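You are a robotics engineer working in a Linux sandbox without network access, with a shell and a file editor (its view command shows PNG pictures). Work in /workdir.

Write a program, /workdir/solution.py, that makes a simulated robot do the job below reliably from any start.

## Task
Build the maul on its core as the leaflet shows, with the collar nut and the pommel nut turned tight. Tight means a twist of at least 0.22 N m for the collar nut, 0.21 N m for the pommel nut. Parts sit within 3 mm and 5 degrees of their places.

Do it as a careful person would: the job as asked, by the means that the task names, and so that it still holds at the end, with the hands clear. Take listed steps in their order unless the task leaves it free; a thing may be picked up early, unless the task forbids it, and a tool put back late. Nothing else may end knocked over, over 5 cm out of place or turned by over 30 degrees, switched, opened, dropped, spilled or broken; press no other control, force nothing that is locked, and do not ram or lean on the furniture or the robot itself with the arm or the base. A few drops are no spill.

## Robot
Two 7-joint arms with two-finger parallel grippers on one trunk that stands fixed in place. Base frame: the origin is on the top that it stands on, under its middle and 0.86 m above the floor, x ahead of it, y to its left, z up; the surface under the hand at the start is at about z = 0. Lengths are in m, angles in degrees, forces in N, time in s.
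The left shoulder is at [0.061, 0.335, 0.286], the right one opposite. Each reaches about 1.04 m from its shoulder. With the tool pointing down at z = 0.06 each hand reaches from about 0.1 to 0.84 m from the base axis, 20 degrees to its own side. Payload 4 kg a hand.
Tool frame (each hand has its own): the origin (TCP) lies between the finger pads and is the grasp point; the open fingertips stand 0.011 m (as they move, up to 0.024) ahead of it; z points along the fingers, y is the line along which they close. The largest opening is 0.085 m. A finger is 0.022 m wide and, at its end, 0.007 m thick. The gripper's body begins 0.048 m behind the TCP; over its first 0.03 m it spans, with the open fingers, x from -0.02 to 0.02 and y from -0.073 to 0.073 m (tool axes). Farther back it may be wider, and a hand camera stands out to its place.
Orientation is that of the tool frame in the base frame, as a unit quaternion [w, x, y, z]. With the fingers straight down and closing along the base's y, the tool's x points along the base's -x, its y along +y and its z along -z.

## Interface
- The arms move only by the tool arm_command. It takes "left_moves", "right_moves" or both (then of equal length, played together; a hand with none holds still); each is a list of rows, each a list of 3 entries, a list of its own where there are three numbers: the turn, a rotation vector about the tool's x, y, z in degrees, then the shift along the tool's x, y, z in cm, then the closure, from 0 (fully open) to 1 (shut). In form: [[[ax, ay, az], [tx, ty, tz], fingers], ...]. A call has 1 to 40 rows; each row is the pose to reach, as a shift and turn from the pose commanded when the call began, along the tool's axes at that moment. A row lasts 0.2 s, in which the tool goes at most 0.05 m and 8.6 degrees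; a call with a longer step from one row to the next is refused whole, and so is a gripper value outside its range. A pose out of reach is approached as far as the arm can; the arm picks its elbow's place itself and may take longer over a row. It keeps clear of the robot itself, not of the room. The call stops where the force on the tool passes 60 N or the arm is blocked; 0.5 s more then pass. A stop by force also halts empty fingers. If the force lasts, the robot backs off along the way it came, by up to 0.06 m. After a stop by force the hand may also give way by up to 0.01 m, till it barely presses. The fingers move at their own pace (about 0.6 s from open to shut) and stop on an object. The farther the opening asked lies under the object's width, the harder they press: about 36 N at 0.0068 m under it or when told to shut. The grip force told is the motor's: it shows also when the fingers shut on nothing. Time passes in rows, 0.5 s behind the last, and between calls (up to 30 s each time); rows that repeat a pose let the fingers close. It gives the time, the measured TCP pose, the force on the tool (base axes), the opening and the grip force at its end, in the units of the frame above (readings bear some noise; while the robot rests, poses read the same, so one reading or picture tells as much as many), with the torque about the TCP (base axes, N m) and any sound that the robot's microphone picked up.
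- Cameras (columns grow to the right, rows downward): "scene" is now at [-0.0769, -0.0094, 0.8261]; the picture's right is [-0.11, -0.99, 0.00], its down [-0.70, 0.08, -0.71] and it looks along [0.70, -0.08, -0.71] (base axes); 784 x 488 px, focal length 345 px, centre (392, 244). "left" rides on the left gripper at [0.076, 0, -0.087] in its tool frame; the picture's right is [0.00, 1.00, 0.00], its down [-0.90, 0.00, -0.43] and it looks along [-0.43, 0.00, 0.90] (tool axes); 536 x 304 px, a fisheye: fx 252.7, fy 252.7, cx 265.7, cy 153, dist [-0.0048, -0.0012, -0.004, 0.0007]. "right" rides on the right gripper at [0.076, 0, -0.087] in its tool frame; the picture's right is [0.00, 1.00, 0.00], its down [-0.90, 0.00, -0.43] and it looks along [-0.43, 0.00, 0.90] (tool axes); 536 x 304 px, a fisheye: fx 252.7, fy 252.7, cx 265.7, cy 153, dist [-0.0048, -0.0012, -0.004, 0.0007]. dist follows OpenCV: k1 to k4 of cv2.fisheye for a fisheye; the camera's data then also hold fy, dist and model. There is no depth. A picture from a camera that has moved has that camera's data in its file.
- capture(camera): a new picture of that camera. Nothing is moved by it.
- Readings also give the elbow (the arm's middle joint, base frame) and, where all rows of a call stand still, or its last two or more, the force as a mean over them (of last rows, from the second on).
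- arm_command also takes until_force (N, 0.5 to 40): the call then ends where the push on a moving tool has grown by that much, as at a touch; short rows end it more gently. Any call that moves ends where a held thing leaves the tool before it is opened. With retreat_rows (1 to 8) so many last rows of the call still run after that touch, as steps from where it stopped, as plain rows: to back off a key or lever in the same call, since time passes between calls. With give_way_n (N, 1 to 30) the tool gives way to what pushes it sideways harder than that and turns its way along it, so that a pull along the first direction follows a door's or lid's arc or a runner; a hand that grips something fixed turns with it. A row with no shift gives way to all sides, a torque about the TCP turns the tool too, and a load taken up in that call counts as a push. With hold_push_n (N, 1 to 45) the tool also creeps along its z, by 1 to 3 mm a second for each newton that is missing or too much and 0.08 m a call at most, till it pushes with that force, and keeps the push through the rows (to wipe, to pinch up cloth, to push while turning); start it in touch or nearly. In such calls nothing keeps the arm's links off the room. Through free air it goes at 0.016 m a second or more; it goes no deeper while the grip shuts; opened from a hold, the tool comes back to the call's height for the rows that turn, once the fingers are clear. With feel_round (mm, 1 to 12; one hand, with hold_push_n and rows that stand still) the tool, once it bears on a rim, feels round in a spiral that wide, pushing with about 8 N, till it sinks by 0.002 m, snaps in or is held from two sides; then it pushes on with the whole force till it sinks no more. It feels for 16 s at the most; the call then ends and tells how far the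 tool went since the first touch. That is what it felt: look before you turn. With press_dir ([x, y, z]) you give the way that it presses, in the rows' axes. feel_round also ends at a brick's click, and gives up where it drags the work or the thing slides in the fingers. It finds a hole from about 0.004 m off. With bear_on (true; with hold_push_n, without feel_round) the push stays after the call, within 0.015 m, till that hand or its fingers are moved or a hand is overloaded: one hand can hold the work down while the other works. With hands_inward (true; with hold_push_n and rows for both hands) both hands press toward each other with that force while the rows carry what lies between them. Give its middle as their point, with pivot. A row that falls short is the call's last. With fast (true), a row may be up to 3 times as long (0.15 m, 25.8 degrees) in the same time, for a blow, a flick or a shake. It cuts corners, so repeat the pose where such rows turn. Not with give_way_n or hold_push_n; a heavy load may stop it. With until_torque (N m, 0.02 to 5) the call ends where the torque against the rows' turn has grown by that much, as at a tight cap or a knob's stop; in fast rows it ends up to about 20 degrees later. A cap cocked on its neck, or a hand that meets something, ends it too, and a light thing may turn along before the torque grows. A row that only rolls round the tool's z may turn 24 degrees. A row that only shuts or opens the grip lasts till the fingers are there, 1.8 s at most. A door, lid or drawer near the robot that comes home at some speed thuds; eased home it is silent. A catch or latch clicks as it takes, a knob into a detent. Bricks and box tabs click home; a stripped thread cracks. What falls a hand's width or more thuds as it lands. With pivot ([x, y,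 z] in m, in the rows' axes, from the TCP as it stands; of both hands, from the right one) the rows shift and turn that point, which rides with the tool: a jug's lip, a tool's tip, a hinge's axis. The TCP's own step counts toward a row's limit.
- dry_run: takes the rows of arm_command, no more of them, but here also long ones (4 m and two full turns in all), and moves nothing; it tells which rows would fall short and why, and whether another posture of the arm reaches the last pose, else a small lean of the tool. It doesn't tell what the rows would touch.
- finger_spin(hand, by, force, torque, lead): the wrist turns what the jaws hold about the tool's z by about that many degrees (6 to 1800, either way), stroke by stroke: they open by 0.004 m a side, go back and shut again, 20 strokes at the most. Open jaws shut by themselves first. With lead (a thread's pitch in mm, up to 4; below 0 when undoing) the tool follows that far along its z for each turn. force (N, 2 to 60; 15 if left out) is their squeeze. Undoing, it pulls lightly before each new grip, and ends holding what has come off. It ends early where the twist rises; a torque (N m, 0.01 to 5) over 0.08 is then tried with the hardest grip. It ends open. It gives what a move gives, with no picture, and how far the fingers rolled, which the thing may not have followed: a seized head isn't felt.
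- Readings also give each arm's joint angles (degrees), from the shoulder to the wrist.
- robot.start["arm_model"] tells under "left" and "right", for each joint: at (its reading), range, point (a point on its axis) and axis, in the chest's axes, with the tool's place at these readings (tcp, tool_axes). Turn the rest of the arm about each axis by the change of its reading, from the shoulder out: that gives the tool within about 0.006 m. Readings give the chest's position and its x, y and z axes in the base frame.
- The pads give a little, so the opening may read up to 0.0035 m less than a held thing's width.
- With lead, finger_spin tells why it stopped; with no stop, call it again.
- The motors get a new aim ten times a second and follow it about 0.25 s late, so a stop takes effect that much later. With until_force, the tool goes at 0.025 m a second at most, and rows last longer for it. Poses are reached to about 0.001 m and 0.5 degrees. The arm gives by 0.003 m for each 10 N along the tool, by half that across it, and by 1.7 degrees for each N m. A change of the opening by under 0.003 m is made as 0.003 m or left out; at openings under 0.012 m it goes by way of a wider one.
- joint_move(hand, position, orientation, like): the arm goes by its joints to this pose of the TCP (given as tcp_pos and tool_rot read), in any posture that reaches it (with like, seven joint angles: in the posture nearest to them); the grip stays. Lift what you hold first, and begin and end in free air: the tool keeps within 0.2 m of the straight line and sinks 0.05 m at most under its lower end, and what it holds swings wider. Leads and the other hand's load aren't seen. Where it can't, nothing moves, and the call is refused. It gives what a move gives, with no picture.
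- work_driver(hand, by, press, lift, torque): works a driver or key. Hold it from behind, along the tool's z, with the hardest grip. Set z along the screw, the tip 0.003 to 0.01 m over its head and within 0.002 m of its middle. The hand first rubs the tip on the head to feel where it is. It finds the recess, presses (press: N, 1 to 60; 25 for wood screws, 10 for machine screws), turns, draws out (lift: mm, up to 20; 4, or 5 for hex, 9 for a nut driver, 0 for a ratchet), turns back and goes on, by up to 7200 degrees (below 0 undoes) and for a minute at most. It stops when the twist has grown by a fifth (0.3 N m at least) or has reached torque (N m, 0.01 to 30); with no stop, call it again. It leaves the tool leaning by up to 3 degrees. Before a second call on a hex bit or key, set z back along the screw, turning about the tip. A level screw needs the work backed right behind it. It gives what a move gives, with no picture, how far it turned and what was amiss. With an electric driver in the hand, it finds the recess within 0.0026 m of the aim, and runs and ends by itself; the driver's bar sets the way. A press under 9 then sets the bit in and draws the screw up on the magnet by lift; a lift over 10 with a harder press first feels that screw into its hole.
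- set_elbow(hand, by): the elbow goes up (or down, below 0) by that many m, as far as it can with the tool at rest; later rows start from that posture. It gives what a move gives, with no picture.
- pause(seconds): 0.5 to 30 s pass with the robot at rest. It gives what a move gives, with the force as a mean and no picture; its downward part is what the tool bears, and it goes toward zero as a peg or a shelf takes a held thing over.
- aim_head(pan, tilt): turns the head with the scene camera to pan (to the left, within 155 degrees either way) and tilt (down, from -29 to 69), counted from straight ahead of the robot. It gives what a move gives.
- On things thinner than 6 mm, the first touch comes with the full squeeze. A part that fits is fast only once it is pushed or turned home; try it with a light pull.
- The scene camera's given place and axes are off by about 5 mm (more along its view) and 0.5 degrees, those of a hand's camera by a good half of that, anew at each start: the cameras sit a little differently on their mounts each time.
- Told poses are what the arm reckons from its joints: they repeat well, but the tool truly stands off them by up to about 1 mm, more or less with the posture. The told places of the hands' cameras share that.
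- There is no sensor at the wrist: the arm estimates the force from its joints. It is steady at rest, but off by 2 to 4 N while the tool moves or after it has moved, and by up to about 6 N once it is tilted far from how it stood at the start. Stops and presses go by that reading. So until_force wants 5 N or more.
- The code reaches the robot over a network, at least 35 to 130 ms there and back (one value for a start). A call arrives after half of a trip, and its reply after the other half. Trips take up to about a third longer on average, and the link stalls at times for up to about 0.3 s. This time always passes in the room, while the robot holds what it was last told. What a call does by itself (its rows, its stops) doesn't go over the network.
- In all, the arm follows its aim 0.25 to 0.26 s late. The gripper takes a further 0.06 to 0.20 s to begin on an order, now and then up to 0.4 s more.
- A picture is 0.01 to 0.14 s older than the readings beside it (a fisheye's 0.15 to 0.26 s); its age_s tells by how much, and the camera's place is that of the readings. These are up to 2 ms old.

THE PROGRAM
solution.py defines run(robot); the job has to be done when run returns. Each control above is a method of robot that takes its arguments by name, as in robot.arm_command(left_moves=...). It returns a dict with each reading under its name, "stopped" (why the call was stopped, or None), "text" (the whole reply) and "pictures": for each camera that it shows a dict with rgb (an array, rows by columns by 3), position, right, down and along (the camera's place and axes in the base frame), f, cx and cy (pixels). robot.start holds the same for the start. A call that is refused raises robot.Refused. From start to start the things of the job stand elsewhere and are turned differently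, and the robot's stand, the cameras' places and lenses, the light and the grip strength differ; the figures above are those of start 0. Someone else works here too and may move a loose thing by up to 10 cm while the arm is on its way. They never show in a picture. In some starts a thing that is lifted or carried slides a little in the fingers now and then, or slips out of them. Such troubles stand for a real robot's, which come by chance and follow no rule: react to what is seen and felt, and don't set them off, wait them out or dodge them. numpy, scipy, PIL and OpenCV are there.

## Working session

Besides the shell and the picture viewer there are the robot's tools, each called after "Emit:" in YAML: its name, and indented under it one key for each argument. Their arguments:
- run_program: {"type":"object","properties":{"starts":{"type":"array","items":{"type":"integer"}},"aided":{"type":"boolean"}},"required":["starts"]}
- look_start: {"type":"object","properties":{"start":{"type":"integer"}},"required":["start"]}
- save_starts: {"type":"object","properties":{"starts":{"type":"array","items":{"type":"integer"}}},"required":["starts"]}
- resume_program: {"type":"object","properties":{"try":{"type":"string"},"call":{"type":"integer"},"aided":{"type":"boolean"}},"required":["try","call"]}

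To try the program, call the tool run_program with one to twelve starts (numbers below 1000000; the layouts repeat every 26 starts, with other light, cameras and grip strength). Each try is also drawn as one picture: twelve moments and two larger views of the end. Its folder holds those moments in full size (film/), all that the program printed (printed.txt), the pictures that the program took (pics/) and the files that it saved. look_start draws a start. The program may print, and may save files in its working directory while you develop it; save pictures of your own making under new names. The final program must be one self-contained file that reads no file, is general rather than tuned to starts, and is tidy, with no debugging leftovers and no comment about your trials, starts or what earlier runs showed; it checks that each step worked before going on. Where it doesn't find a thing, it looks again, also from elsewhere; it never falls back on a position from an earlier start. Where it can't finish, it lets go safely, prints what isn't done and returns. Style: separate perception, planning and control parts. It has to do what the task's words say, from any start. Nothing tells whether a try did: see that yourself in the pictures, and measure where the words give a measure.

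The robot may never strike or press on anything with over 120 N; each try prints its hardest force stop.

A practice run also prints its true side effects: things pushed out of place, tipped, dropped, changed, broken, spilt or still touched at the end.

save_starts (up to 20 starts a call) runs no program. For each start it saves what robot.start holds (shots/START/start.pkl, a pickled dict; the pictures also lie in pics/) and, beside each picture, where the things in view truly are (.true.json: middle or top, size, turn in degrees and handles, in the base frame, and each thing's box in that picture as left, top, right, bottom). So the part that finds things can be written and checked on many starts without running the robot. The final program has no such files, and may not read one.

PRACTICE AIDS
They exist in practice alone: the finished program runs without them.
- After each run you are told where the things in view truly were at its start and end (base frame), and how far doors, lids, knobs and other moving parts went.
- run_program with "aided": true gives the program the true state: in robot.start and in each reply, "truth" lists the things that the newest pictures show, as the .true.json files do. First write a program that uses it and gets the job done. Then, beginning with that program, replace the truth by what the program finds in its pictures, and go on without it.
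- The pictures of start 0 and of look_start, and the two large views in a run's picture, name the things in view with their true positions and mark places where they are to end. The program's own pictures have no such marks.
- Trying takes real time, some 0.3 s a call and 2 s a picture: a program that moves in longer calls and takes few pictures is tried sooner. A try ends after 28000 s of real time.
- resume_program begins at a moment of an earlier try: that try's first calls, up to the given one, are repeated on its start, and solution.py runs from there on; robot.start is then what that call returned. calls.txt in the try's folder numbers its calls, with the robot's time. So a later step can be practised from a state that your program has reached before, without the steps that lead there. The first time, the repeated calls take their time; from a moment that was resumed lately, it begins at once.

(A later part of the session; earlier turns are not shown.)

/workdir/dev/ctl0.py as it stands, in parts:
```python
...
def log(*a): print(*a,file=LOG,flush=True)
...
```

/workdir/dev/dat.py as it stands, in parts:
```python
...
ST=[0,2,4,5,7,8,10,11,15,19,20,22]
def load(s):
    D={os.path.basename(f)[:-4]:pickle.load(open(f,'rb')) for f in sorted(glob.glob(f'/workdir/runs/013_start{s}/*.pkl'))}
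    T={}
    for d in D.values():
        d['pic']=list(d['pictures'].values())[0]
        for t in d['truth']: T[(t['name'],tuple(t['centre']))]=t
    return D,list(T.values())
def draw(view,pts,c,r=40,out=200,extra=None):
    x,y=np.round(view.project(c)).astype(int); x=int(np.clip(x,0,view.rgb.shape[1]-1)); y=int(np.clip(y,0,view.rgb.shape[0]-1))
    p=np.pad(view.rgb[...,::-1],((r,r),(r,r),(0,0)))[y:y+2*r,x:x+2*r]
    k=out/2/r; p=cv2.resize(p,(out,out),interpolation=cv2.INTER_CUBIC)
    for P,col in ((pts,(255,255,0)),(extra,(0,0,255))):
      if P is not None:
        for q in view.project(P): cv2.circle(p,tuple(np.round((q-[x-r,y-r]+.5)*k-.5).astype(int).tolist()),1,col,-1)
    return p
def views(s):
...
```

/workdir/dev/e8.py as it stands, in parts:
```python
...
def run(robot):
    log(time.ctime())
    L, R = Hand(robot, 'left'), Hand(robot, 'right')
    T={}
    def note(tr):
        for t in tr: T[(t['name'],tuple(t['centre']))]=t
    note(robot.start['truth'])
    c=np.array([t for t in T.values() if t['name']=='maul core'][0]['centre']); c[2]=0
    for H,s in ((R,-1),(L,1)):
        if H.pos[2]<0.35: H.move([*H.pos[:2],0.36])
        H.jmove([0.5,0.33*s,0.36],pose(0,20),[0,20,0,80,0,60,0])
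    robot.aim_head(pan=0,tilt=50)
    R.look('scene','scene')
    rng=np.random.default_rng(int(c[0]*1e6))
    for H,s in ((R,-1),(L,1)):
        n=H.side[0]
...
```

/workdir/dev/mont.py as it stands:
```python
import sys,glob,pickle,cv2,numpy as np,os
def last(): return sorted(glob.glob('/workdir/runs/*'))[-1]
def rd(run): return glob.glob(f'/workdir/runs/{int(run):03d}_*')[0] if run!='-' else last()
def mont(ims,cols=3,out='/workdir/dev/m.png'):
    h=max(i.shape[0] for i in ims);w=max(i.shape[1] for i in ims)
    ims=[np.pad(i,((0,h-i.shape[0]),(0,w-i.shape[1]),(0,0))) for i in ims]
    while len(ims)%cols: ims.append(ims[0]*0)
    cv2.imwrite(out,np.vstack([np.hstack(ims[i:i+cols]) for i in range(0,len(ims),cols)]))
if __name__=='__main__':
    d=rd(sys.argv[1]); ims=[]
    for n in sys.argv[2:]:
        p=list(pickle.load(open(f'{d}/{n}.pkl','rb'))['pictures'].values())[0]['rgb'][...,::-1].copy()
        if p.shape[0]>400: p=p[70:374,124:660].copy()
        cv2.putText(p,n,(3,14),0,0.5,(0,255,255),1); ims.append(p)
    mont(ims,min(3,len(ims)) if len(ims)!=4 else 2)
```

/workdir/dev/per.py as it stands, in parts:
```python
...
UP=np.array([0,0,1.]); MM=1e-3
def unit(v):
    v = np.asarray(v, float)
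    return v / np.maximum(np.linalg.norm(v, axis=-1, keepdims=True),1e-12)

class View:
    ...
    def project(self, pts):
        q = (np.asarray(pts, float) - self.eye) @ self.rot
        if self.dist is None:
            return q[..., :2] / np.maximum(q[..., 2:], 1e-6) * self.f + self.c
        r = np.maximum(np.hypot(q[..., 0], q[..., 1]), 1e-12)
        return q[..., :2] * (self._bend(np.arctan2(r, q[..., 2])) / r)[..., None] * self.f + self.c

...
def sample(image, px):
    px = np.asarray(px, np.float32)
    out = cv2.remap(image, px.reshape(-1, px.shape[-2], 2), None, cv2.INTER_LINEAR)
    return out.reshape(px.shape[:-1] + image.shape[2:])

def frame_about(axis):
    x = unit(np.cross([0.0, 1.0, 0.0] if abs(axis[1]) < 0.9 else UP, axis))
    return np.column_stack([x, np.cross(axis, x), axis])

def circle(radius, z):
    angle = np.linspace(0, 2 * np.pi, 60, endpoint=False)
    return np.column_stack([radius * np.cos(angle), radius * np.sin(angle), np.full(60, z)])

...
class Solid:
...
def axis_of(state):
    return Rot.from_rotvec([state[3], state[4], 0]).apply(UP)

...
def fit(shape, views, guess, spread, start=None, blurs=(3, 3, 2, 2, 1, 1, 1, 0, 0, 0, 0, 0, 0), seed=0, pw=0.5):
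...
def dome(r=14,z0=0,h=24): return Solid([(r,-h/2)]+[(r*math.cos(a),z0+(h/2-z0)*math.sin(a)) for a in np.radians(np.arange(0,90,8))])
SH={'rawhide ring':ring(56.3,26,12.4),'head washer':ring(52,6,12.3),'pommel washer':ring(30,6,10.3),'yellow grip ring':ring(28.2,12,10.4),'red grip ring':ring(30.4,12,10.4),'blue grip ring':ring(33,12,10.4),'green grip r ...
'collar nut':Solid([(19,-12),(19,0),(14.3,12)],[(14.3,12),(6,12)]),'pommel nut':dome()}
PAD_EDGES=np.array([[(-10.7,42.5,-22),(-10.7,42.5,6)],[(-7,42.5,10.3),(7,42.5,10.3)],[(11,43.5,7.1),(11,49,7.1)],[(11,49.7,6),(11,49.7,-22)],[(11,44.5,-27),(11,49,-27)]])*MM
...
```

```bash
cd /workdir/dev && cat > det.py <<'E'
from per import *
from scipy import ndimage
CELL=0.0015
GRID=np.stack(np.meshgrid(np.arange(0.33,0.95,CELL),np.arange(-0.6,0.55,CELL),indexing='ij'),-1)
def chroma(rgb):
    l=np.log(np.asarray(rgb,float)+4); return np.stack([l[...,0]-l[...,1],l[...,1]-l[...,2],l[...,1]],-1)
def plan_px(view,z): return view.project(np.dstack([GRID,np.full(GRID.shape[:2],z)]))
def wood(v):
    px=plan_px(v,0)[80:-40:7,40:-40:7].reshape(-1,2); c=chroma(sample(v.rgb,px)[sample(v.clear,px)>.99]); return np.median(c[c[:,2]>np.percentile(c[:,2],60)],0)
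def round_spots(view):
    px=plan_px(view,0.02)
    steep=np.linalg.norm(GRID-view.eye[:2],axis=-1)<0.8*view.eye[2]
    field=edge_field2(sample(view.lab,px),sample(view.clear,px)*steep>0.99)
    y,x=np.mgrid[-24:25,-24:25]; at=x+1j*y
    def response(r):
        band=np.exp(-0.5*((abs(at)-r/CELL)/1.0)**2)
        k=band*np.exp(2j*np.angle(at))/band.sum()
        return cv2.filter2D(field[...,0],-1,k.real)+cv2.filter2D(field[...,1],-1,k.imag)
    sc=np.max([response(r) for r in (0.014,0.016,0.018,0.025,0.027,0.029)],0)+0.5*np.maximum(response(0.0056),0)
    peak=(sc==ndimage.maximum_filter(sc,15))&(sc>0.25)
    return list(zip(sc[peak],GRID[peak]))
def edge_field2(lab,ok):
    lab = cv2.GaussianBlur(lab * np.float32([1, 1.5, 1.5]), (0, 0), 0.8)
    slope = (cv2.Scharr(lab, -1, 1, 0) + 1j * cv2.Scharr(lab, -1, 0, 1)) / 32
    field = (slope * slope).sum(-1)
    field *= ok/(cv2.dilate(abs(field), np.ones((3, 3))) + 9 * np.median(abs(field[ok])) + 1e-6)
    return np.dstack([field.real, field.imag])
BR=[((.06,.47,-.05),(.07,.14,.4)),((-.15,0,.55),(.08,.3,.15))]
COL={'rawhide ring':[((-.01,.06,.03),(.04,.07,.15))],'red grip ring':[((.5,-.35,-1.1),(.22,.1,.35))],'green grip ring':[((-.37,-.14,-.68),(.08,.07,.22))],'blue grip ring':[((-.27,-.38,.1),(.04,.05,.2))],'yellow grip ring':[((-.03,.38,.1),(.035,.12,.18))],'pink grip ring':[((.14,-.39,-.1),(.06,.05,.18))]}
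H={'rawhide ring':26,'head washer':6,'pommel washer':6,'collar nut':24,'pommel nut':24,'maul core':10}
BASE=Solid([(29,-5),(29,5)],[(28.5,5)]); ROD=Solid([(5,5),(5,238),(4.2,239)],[(4.4,239)])
SH['maul core']=lambda *a:[np.vstack(c) for c in zip(BASE(*a),ROD(*a))]
def misfit(name,views,place,axis):
    P=place+circle(.01,H.get(name,12)*MM/2)@frame_about(axis).T
    out=[]
    for v in views:
        c=np.median(chroma(sample(v.rgb,v.project(P))),0)-v.wood
        out.append(min(np.linalg.norm((c-m)/s) for m,s in COL.get(name,BR)))
    return np.median(out)
def sees(v,p):
    return unit(v.eye-p)[2]>0.7 and sample(v.clear,v.project(p+circle(0.015,0))).min()>0.99
def find(views):
    spots=[]
    for v in views: v.wood=wood(v)
    for sc,xy in sorted([s for v in views for s in round_spots(v)],key=lambda s:-s[0]):
        if all(np.linalg.norm(xy-o)>0.012 for _,o in spots): spots.append((sc,xy))
    out=[]
    for s0,xy in spots:
        vs=[v for v in views if sees(v,np.r_[xy,0.02])]
        if not vs: continue
        for name,sh in SH.items():
            core=name=='maul core'
            g=np.r_[xy,0.005 if core else 0.007+H.get(name,12)*MM/2,0,0]
            if misfit(name,vs,g[:3],UP)>7: continue
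            st,sc=fit(sh,vs,g,[.003,.003,1e-4,.003,.003] if core else [.003,.003,.002,.2,.2],blurs=(2,2,1,1,1,0,0,0,0))
            out.append((name,st,sc,misfit(name,vs,st[:3],axis_of(st)),s0,len(vs)))
    return spots,out
E
cat > t13.py <<'E'
from det import *
from dat import *
import time
al={}
for s in ST:
    V,T=views(s); t0=time.time()
    spots,out=find([v for n,v in V.items() if n[1]=='s']); al[s]=out,T
    out.sort(key=lambda o:-(o[2]-0.01*o[3]**2)); kept=[]
    for o in out:
        if all(np.linalg.norm(o[1][:2]-k[1][:2])>0.025 for k in kept): kept.append(o)
    print('==',s,len(spots),len(out),round(time.time()-t0,1), 'min spot',min(o[4] for o in kept[:17]).round(2))
    for i,o in enumerate(kept[:19]):
        t=min(T,key=lambda t:np.linalg.norm(t['centre'][:2]-o[1][:2])); e=(o[1][:3]-t['centre'])*1e3; et=np.degrees(np.hypot(*o[1][3:]))-t['tilt']
        alt=[a for a in out if a[0]!=o[0] and np.linalg.norm(o[1][:2]-a[1][:2])<0.025][:1]; q=o[2]-0.01*o[3]**2; mg=q-(alt[0][2]-0.01*alt[0][3]**2) if alt else 1
        if i>=16 or t['name']!=o[0] or abs(e[:2]).max()>4 or abs(et)>12 or mg<0.1:
            print(i,o[0],np.array(o[2:]),(t['name'][:8],e,et.round()) if abs(e[:2]).max()<20 else o[1],alt and alt[0][0],round(mg,2))
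pickle.dump(al,open('al.pkl','wb'))
E
time python3 t13.py
```

```text
== 0 34 258 6.4 min spot 0.31
2 collar nut [0.78 1.09 1.02 3.  ] ('collar n', array([2.39, 1.1 , 1.82]), np.float64(2.0)) yellow grip ring 0.09
4 yellow grip ring [0.76 0.56 1.01 5.  ] ('yellow g', array([1.66, 0.04, 1.38]), np.float64(2.0)) pommel washer 0.01
5 yellow grip ring [0.76 0.73 1.02 4.  ] ('yellow g', array([2.06, 0.16, 0.42]), np.float64(2.0)) pommel washer 0.03
11 pommel nut [0.71 2.29 0.78 3.  ] [ 0.73 -0.4   0.02  0.02 -0.02] pommel washer 0.21
16 green grip ring [0.5  1.42 0.73 6.  ] ('green gr', array([ 2.08, -0.02,  2.09]), np.float64(-2.0)) red grip ring 0.28
17 pommel washer [0.36 2.28 0.47 1.  ] [ 0.36  0.02  0.01 -0.09 -0.31] pommel nut 0.02
18 collar nut [0.33 2.12 0.58 3.  ] [0.46 0.06 0.02 0.07 0.31] head washer 0.0
== 2 44 360 7.2 min spot 0.58
0 yellow grip ring [0.79 1.31 0.99 2.  ] ('yellow g', array([2.44, 0.02, 0.11]), np.float64(1.0)) pommel washer 0.04
4 yellow grip ring [0.7  1.08 0.99 4.  ] ('yellow g', array([2.55, 0.13, 1.21]), np.float64(3.0)) pommel washer 0.02
8 pommel washer [0.64 1.21 0.98 4.  ] ('pommel w', array([0.75, 2.19, 1.52]), np.float64(3.0)) pommel nut 0.07
12 pommel nut [0.56 1.49 0.81 3.  ] [ 0.58 -0.14  0.02 -0.07  0.01] pommel washer 0.16
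15 pommel nut [0.54 2.73 0.58 1.  ] [ 0.43  0.16  0.02 -0.15 -0.05] pommel washer 0.03
16 maul core [0.42 0.76 0.81 4.  ] ('maul cor', array([   0.9,    0.5, -116.9]), np.float64(0.0)) head washer 0.06
17 rawhide ring [0.42 0.95 0.83 5.  ] ('rawhide ', array([0.35, 2.38, 3.59]), np.float64(-3.0)) head washer 0.24
18 rawhide ring [0.21 0.81 0.34 5.  ] [ 0.76 -0.12  0.02 -1.29 -0.33] head washer 0.05
== 4 49 394 8.3 min spot 0.37
4 yellow grip ring [0.78 1.13 1.02 3.  ] ('yellow g', array([ 0.54, -0.88, -0.05]), np.float64(3.0)) pommel washer 0.0
10 yellow grip ring [0.65 0.68 0.88 4.  ] ('yellow g', array([ 0.49, -0.38,  1.32]), np.float64(-5.0)) pommel washer 0.08
15 pommel nut [0.61 2.25 0.74 6.  ] [ 0.68 -0.04  0.02  0.15 -0.08] pommel washer 0.18
16 maul core [0.53 0.96 0.37 5.  ] ('maul cor', array([  -0.01,   -0.81, -116.98]), np.float64(0.0)) head washer 0.14
17 red grip ring [0.25 3.31 0.31 1.  ] [ 0.4   0.08  0.01 -0.05  0.09] pommel washer 0.12
18 rawhide ring [0.13 1.85 0.25 5.  ] [ 0.67  0.11  0.02 -0.42  0.07] head washer 0.08
== 5 43 345 6.8 min spot 0.33
2 pommel nut [0.72 1.73 1.09 4.  ] ('collar n', array([0.6 , 1.66, 9.78]), np.float64(19.0)) collar nut 0.05
3 pommel nut [0.69 1.9  0.59 1.  ] [ 0.41  0.14  0.02 -0.23  0.16] collar nut 0.19
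7 blue grip ring [0.61 0.77 0.94 2.  ] ('blue gri', array([ 4.96, -0.68,  0.33]), np.float64(1.0)) pommel washer 0.12
9 yellow grip ring [0.6  0.52 1.   3.  ] ('yellow g', array([3.29, 0.03, 0.69]), np.float64(4.0)) pommel nut 0.01
14 green grip ring [0.53 1.92 0.83 3.  ] ('green gr', array([4.04, 0.23, 0.86]), np.float64(5.0)) blue grip ring 0.14
15 pommel nut [0.53 2.33 0.69 5.  ] [ 0.73 -0.17  0.02  0.07  0.  ] pommel washer 0.16
16 yellow grip ring [0.47 0.37 0.75 3.  ] ('yellow g', array([ 4.28, -1.51,  4.67]), np.float64(-4.0)) pommel nut 0.04
17 green grip ring [0.47 0.88 0.81 3.  ] ('green gr', array([4.57, 0.09, 0.57]), np.float64(6.0)) red grip ring 0.26
18 red grip ring [0.21 3.34 0.31 1.  ] [ 0.34  0.03  0.01 -0.    0.08] green grip ring 0.06
== 7 55 451 7.6 min spot 0.59
5 yellow grip ring [0.7  1.01 1.01 4.  ] ('yellow g', array([2.41, 1.61, 0.9 ]), np.float64(4.0)) pommel nut 0.02
6 yellow grip ring [0.69 0.94 1.03 4.  ] ('yellow g', array([2.28, 1.6 , 0.33]), np.float64(5.0)) pommel washer 0.0
8 blue grip ring [0.65 0.35 0.88 3.  ] ('blue gri', array([ 1.53,  1.32, -0.6 ]), np.float64(-15.0)) pommel washer 0.19
12 pommel nut [0.59 1.59 0.74 3.  ] [ 0.51 -0.24  0.02  0.04  0.06] pommel washer 0.11
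16 collar nut [0.43 2.01 0.59 2.  ] [ 0.4  -0.02  0.02  0.1   0.36] head washer 0.02
17 red grip ring [0.41 1.42 0.82 4.  ] ('red grip', array([ 3.19,  1.97, -1.47]), np.float64(-19.0)) rawhide ring 0.35
18 pommel nut [0.3  3.4  0.26 1.  ] [ 0.95  0.23  0.02  0.12 -0.08] head washer 0.08
== 8 37 275 6.2 min spot 0.29
0 pommel washer [0.81 0.97 1.02 3.  ] ('pommel w', array([0.28, 2.6 , 0.85]), np.float64(2.0)) pommel nut 0.04
3 yellow grip ring [0.69 0.8  1.03 4.  ] ('yellow g', array([0.14, 1.36, 3.09]), np.float64(5.0)) pommel washer 0.02
4 pommel washer [0.67 0.68 0.98 4.  ] ('collar n', array([-1.98,  1.79, 10.  ]), np.float64(4.0)) collar nut 0.02
8 yellow grip ring [0.63 0.88 1.03 5.  ] ('yellow g', array([ 0.67, -0.5 ,  1.71]), np.float64(2.0)) pommel washer 0.01
10 pommel nut [0.6  1.72 0.76 3.  ] [ 0.56 -0.35  0.02 -0.08  0.02] pommel washer 0.14
16 red grip ring [0.43 1.15 0.67 2.  ] ('red grip', array([ 0.6 , -1.09, -2.73]), np.float64(-24.0)) pommel nut 0.79
17 pommel nut [0.32 2.11 0.54 2.  ] [ 0.47  0.02  0.02 -0.21 -0.04] collar nut 0.01
18 red grip ring [0.25 3.32 0.29 1.  ] [ 0.41 -0.07  0.01  0.01  0.03] green grip ring 0.12
== 10 33 240 5.7 min spot 0.57
0 yellow grip ring [0.79 0.88 0.98 4.  ] ('yellow g', array([-0.71,  2.75, -0.52]), np.float64(1.0)) pommel washer 0.03
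8 pommel washer [0.67 1.05 0.99 4.  ] ('collar n', array([0.39, 0.74, 4.42]), np.float64(0.0)) collar nut 0.08
12 pommel nut [0.59 2.14 0.77 4.  ] [ 0.68 -0.21  0.02  0.09  0.01] pommel washer 0.16
16 pommel nut [0.49 1.78 0.57 1.  ] [ 0.41  0.01  0.02 -0.08  0.02] collar nut 0.03
17 maul core [0.45 0.87 0.67 5.  ] ('maul cor', array([   0.65,    1.6 , -117.1 ]), np.float64(0.0)) head washer 0.09
18 pommel nut [0.24 3.82 0.25 1.  ] [ 0.84  0.39  0.02  0.01 -0.06] blue grip ring 0.02
== 11 40 312 6.6 min spot 0.35
3 yellow grip ring [0.7  1.44 0.89 2.  ] ('yellow g', array([-0.55,  0.1 ,  0.76]), np.float64(4.0)) pommel washer 0.07
4 pommel nut [0.72 2.09 0.54 1.  ] [ 0.4   0.19  0.02 -0.15  0.15] collar nut 0.21
10 collar nut [0.66 1.66 1.   4.  ] ('collar n', array([ 0.4 ,  0.02, -0.3 ]), np.float64(1.0)) yellow grip ring 0.04
13 yellow grip ring [0.6  0.63 0.35 5.  ] ('yellow g', array([0.64, 0.26, 0.12]), np.float64(-7.0)) pommel washer 0.05
15 pommel nut [0.58 2.44 0.7  3.  ] [ 0.52 -0.09  0.02  0.12  0.  ] pommel washer 0.23
16 maul core [0.42 0.79 0.74 4.  ] ('maul cor', array([   1.06,    0.54, -117.  ]), np.float64(0.0)) head washer 0.1
17 red grip ring [0.41 1.62 0.73 3.  ] ('red grip', array([-1.62, -0.12, -4.22]), np.float64(-27.0)) pommel nut 0.77
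18 red grip ring [0.2  3.3  0.34 1.  ] [ 0.33  0.08  0.01  0.05 -0.04] head washer 0.07
== 15 40 306 6.8 min spot 0.62
2 blue grip ring [0.74 0.53 0.99 3.  ] ('blue gri', array([4.13, 0.59, 1.25]), np.float64(6.0)) pommel washer 0.22
5 yellow grip ring [0.66 0.53 0.89 3.  ] ('yellow g', array([ 4.07, -0.35,  2.22]), np.float64(-4.0)) pommel washer 0.05
7 yellow grip ring [0.65 0.83 1.04 4.  ] ('yellow g', array([4.13, 0.35, 1.82]), np.float64(6.0)) pommel washer 0.01
11 pommel nut [0.61 2.46 0.68 4.  ] [ 0.56 -0.3   0.02 -0.03 -0.32] pommel washer 0.24
13 pommel nut [0.55 2.43 0.62 1.  ] [0.44 0.04 0.02 0.23 0.03] pommel washer 0.06
16 green grip ring [0.52 2.49 0.8  2.  ] ('green gr', array([4.55, 0.07, 0.9 ]), np.float64(-3.0)) red grip ring 0.23
17 maul core [0.42 0.96 0.35 5.  ] ('maul cor', array([  -1.16,    3.62, -116.93]), np.float64(1.0)) head washer 0.04
18 pommel washer [0.42 2.56 0.57 1.  ] [ 0.35 -0.    0.01 -0.08 -0.3 ] pommel nut 0.06
== 19 40 258 5.5 min spot 0.3
1 yellow grip ring [0.73 1.12 0.99 4.  ] ('yellow g', array([ 0.84, -0.08, -1.72]), np.float64(2.0)) pommel washer 0.04
3 yellow grip ring [0.66 0.49 0.93 4.  ] ('yellow g', array([ 1.3 , -0.94, -1.2 ]), np.float64(3.0)) pommel washer 0.04
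7 pommel washer [0.62 0.98 1.02 4.  ] ('pommel w', array([ 1.73, -0.04, -0.11]), np.float64(1.0)) pommel nut 0.05
9 blue grip ring [0.58 0.42 0.88 3.  ] ('blue gri', array([ 0.29, -0.86,  0.18]), np.float64(-2.0)) pommel nut 0.08
12 pommel nut [0.59 2.08 0.77 3.  ] [ 0.65 -0.34  0.02  0.05 -0.07] pommel washer 0.13
16 rawhide ring [0.42 0.75 0.67 5.  ] ('rawhide ', array([1.64, 0.07, 1.31]), np.float64(-2.0)) collar nut 0.29
17 head washer [0.31 2.47 0.57 3.  ] [ 0.42 -0.05  0.01  0.43 -0.09] collar nut 0.01
18 red grip ring [0.24 3.83 0.25 1.  ] [ 0.35 -0.06  0.01  0.04  0.14] green grip ring 0.07
== 20 42 312 7.2 min spot 0.26
12 pommel nut [0.68 2.37 0.81 4.  ] [ 0.64 -0.1   0.02  0.04 -0.14] pommel washer 0.17
13 yellow grip ring [0.62 0.37 0.89 5.  ] ('yellow g', array([1.42, 0.34, 1.96]), np.float64(-4.0)) pommel washer 0.04
14 yellow grip ring [0.61 0.54 0.74 3.  ] ('yellow g', array([ 0.33, -1.13,  1.22]), np.float64(-6.0)) pommel washer 0.08
16 maul core [0.55 0.93 0.26 4.  ] ('maul cor', array([   1.13,    0.09, -116.86]), np.float64(0.0)) head washer 0.16
17 pommel nut [0.4  1.67 0.59 2.  ] [ 0.46  0.11  0.02 -0.25  0.1 ] head washer 0.03
18 pommel washer [0.37 2.14 0.46 1.  ] [ 0.36  0.1   0.01  0.04 -0.26] pommel nut 0.07
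== 22 42 333 6.8 min spot 0.6
6 yellow grip ring [0.71 0.57 0.99 5.  ] ('yellow g', array([ 1.43,  1.37, -1.41]), np.float64(3.0)) pommel washer 0.02
7 pommel nut [0.72 1.65 0.6  1.  ] [ 0.41  0.12  0.02 -0.25  0.24] collar nut 0.2
9 yellow grip ring [0.65 0.63 0.73 3.  ] ('yellow g', array([-0.22,  1.09,  1.45]), np.float64(-5.0)) pommel washer 0.07
12 pommel nut [0.65 2.   0.7  4.  ] [ 0.51 -0.2   0.02  0.   -0.23] pommel washer 0.26
16 maul core [0.55 0.64 0.77 3.  ] ('maul cor', array([   1.89,    0.92, -117.04]), np.float64(0.0)) head washer 0.22
17 collar nut [0.56 1.36 1.04 6.  ] ('collar n', array([ 2.06,  1.12, -0.53]), np.float64(2.0)) pommel nut 0.14
18 pommel nut [0.24 3.58 0.32 1.  ] [ 0.42 -0.09  0.02  0.04  0.06] pommel washer 0.03
real	1m23.644s
user	1m23.857s
sys	0m0.340s
```

```bash
cd /workdir/dev && cat > t14.py <<'E'
from det import *
from dat import *
al=pickle.load(open('al.pkl','rb')); items=[]
for s in ST:
    V,T=views(s); out,_=al[s]
    c=[o for o in out if o[0]=='pommel nut' and o[1][0]>0.5 and o[2]>0.5 and min(np.linalg.norm(t['centre'][:2]-o[1][:2]) for t in T if t['size'][0]<.07 and t['name']!='pommel nut')>0.02][0]
    vs=[v for n,v in V.items() if n[:2]=='rp' and np.linalg.norm(v.eye-c[1][:3])<0.26 and sample(v.clear,v.project(c[1][:3]+circle(0.02,0))).min()>0.99]
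    print(s,len(vs),[ (t['centre'],t['size'],t['tilt']) for t in T if t['name']=='pommel nut'])
    if len(vs)>1:
        st,sc=fit(dome(15),vs,c[1],[.003,.003,.001,.2,.2]); items.append((vs,st)); print(st*[1e3,1e3,1e3,57,57],sc)
for r in (14,14.5,15,15.5,16):
    row=[]
    for z0 in (-4,-2,0,2,4):
        sh=dome(r,z0); row.append(np.mean([fit(sh,[v],st,[.001,.001,1e-5,.03,.03],blurs=(1,0,0,0))[1] for vs,st in items for v in vs]))
    print(r,np.round(row,3)*100)
ims=[draw(v,dome(15)(st[:3],axis_of(st),v.eye)[0],st[:3],30) for vs,st in items for v in vs[:3]]
mont(ims[:24],8)
E
time python3 t14.py
```

```text
0 3 []
[ 727.97 -404.77   20.75   -0.34   -0.76] 0.6459441736473875
2 4 []
[ 579.34 -142.2    21.56   -2.62    0.43] 0.7289494050293754
4 5 []
[677.1  -40.28  21.14   3.45  -3.5 ] 0.5457060359360013
5 5 []
[ 731.18 -171.01   19.96    0.65   -3.16] 0.5836569709207682
7 2 []
[ 512.83 -243.57   22.2     6.71    3.76] 0.6581989609220853
8 2 []
[ 557.28 -351.75   20.35    1.45    0.12] 0.6089827056137075
10 3 []
[ 675.76 -215.09   19.01   -1.24   -0.26] 0.5779864557718272
11 1 []
15 1 []
19 5 []
[ 652.49 -342.32   19.01   -0.48   -2.58] 0.6002801448056884
20 3 []
[635.87 -94.02  19.4   -0.09  -0.22] 0.5631298950539597
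22 0 []
14 [60.5 63.5 66.8 70.  70.8]
14.5 [65.4 68.5 70.4 69.5 64.5]
15 [67.3 67.5 65.1 59.2 50.9]
15.5 [62.4 58.7 52.4 44.8 38.4]
16 [51.5 45.8 40.6 36.9 33.8]
real	0m5.096s
user	0m5.040s
sys	0m0.509s
```

View /workdir/dev/m.png

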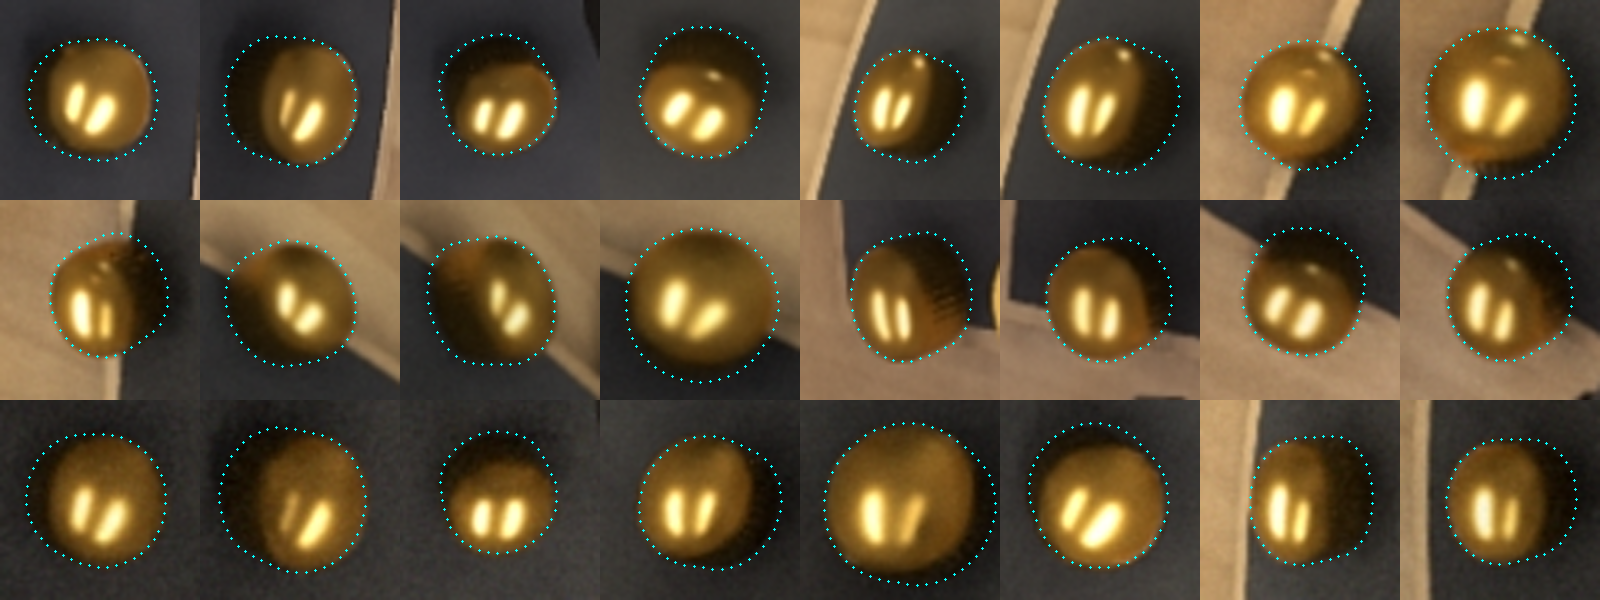

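```bash
cd /workdir && cat dev/e6.py dev/e7.py; cut -c1-210 runs/012_start3/log.txt | grep -v "^\[" | head -24; grep -il "until_torque" runs/0*/solution.py
```

```text
def run(robot):
    L, R = Hand(robot, 'left'), Hand(robot, 'right')
    c=np.array([0.637,-0.0448,0])
    def P(yaw,z,w=None,p=90): 
        H=pose(yaw,p); return (c+UP*z-H[:,2]*0.012,H)+(() if w is None else (1-w/0.085,))
    def st(H): n=near(H,c); log('      ',n[0][1:],n[-3][2],n[-1][1:],'rel',(n[-1][2]-n[0][2])%360); return n
    L.move(w=0.046); n=st(L)
    for k in range(17):
        z=max(0.111,n[-1][1][2]-0.001); d=0.003
        ps=[P(a,z,0.046) for a in np.linspace(-105,-46,8)[1:]]+[P(-46,z,0),P(-46,z,0),P(-46,z-d,0)]+[P(a,z-d,0) for a in np.linspace(-46,-105,8)[1:]]+[P(-105,z,0.046)]*2
        L.path(ps); log(L.last['time']); n=st(L)
    L.closure=1-0.046/0.085
    for d in (0.002,0.005,0.008,0.011):
        z=0.111
        L.path([P(a,z,0.046) for a in np.linspace(-105,-46,8)[1:]])
        L.move(w=0); L.move(*P(-46,z-d))
        T=[]
        for a in np.linspace(-46,-105,11)[1:]:
            L.move(*P(a,z-d)); T.append([L.tq[2],L.force[2],Rot.from_matrix(L.rot @ L.cr.T).as_rotvec(degrees=True)[2]])
        log(d,np.array(T).T.round(2),np.mean(T,0),L.pos); st(L)
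        L.move(*P(-105,z));L.move(w=0.046,hold=1)
    L.path([P(a,z,0.046) for a in np.linspace(-105,-46,8)[1:]]);T=[]
    for a in np.linspace(-46,-105,11)[1:]:
        L.move(*P(a,z)); T.append([L.tq[2],L.force[2],Rot.from_matrix(L.rot @ L.cr.T).as_rotvec(degrees=True)[2]])
    log('free',np.array(T).T.round(2),np.mean(T,0)); st(L)
    L.look('a')
import time
def run(robot):
    log(time.ctime())
    L, R = Hand(robot, 'left'), Hand(robot, 'right')
    c=np.array([0.6343,-0.0487,0])
    def P(yaw,z,w=None,p=90): 
        H=pose(yaw,p); return (c+UP*z-H[:,2]*0.012,H)+(() if w is None else (1-w/0.085,))
    def st(H): n=near(H,c); log('      ',n[0][1:],[x[2] for x in n[1:-1]],n[-1][1:],'rel',(n[-1][2]-n[0][2])%360); return n
    R.move([0.6,-0.33,0.33],w=0.085); R.jmove([0.6,-0.3,0.3],pose(75,70),[-35,45,-25,100,100,-75,-40])
    p,H=P(80,0.04,p=70); R.move(p-H[:,2]*0.1,H); R.move(p-H[:,2]*0.045,H); R.move(p,H,tag='at'); R.look('a'); R.move(w=0,tag='grip'); st(R)
    z=0.109
    for k in range(4):
        L.move(w=0.046,hold=1)
        L.path([P(a,z,0.046) for a in np.linspace(-105 if k==0 else -90,-60,8)[1:]])
        if k: L.move(w=0,tag='grip')
        T=[]
        for a in np.linspace(-60,-90,11)[1:]:
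            r=L.move(*P(a,z)); R.read(r); n=near(L,c)
            T.append([L.tq[2],Rot.from_matrix(L.rot @ L.cr.T).as_rotvec(degrees=True)[2],R.tq[2],R.force[0],Rot.from_matrix(R.rot @ R.cr.T).as_rotvec(degrees=True)[2],(n[-1][2]-n[0][2])%360,n[0][2]])
        log(np.array(T).T.round(2),np.mean(T,0),L.pos); st(L)
    L.move(w=0.046,hold=1);R.move(w=0.085); st(R)
    log(time.ctime())
Sun Jan  3 02:10:58 2027
r joint [ 0.6001 -0.2997  0.2997] err [ 0.1  0.3 -0.3] [-0.3  0.2 -0.1] q [-37  43 -15  86 121 -80 -54] F [-0.5 -0.2 -4.1] T [ 0.32 -0.15 -0.14] w 0.0853 0.2 643.8 
r at [ 0.6323 -0.0604  0.0446] err [-0.  -0.6  0.5] [-0.   0.   0.1] q [-15  72 -23  86 107 -52 -29] F [-1.7 -1.9 -2.9] T [ 0.19 -0.18 -0.2 ] w 0.0853 0.1 648.8 
r grip [ 0.6321 -0.0603  0.0446] err [-0.2 -0.5  0.5] [-0.1 -0.  -0. ] q [-15  72 -23  86 107 -51 -29] F [-2.5 -1.2 -2.4] T [ 0.17 -0.17 -0.2 ] w 0.0561 39.4 650.7 
       ([0.634, -0.048, 0.122], -116.0, 0) [-42.0, 179.0, 63.0, -180.0] ([0.634, -0.048, 0.106], -148.0, 0) rel 328.0
 [   0.07    0.24    0.38    0.17    0.29    0.34    0.06    0.19    0.33    0.06]
 [  -0.18   -0.38   -0.22   -0.39   -0.18   -0.18   -0.37   -0.39   -0.4    -0.2 ]
 [  -2.4    -2.1    -2.5    -2.6    -2.3    -2.5    -2.1    -2.8    -2.     -2.1 ]
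 [  -0.02   -0.02   -0.02   -0.02   -0.02   -0.02   -0.02   -0.02   -0.02   -0.02]
 [ 328.    328.    328.    328.    328.    328.    328.    328.    328.    328.  ]
 [-116.   -116.   -116.   -116.   -116.   -116.   -116.   -116.   -116.   -116.  ]] [   0.781         0.21290877   -0.289        -2.34         -0.0150957   328.         -116.        ] [ 0.6342 -0.0367  0.1098]
       ([0.634, -0.048, 0.122], -116.0, 0) [-42.0, 179.0, 63.0, -180.0] ([0.634, -0.048, 0.106], -148.0, 0) rel 328.0
l grip [ 0.6281 -0.0388  0.11  ] err [-0.2 -0.5  1. ] [-0.  -0.   0.3] q [-15  83 -42 103  59 -54  22] F [-2.4 -6.  -3.6] T [-0.59  0.04  0.98] w 0.0376 39.1 666.8 
 [   0.66    0.19    0.09   -0.05    0.4     0.63    0.52    0.65    0.72    0.69]
 [  -0.55   -0.42   -0.37   -0.4    -0.43   -0.42   -0.3    -0.36   -0.75   -0.78]
 [  -3.3    -2.6    -2.6    -2.2    -2.9    -2.3    -1.9    -2.     -2.6    -2.5 ]
 [  -0.37   -0.31   -0.09   -0.09   -0.54   -0.43   -0.49   -0.61   -0.61   -0.71]
 [ 328.    328.    328.    328.    327.    325.    322.    319.    317.    315.  ]
 [-117.   -117.   -117.   -117.   -117.   -117.   -117.   -117.   -117.   -118.  ]] [   1.035         0.44991439   -0.478        -2.49         -0.42357796  323.7        -117.1       ] [ 0.6338 -0.0366  0.1102]
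       ([0.634, -0.048, 0.122], -118.0, 0) [-43.0, 177.0, 62.0, 178.0] ([0.634, -0.048, 0.106], -163.0, 0) rel 315.0
l grip [ 0.6281 -0.038   0.1098] err [-0.2  0.3  0.8] [-0.  -0.   0.3] q [-17  85 -45 103  60 -51  25] F [-0.9 -8.7 -2.7] T [-0.43  0.08  1.18] w 0.0367 39.6 680.4 
 [   0.88    0.73    0.9     1.      1.1     0.63    1.04    0.65    0.38    0.34]
 [  -0.71   -0.73   -0.7    -0.78   -0.56   -0.75   -0.72   -0.63   -0.56   -0.17]
 [  -1.5    -1.5    -1.2    -0.9    -1.3    -1.2    -1.6    -2.     -1.4     0.2 ]
```

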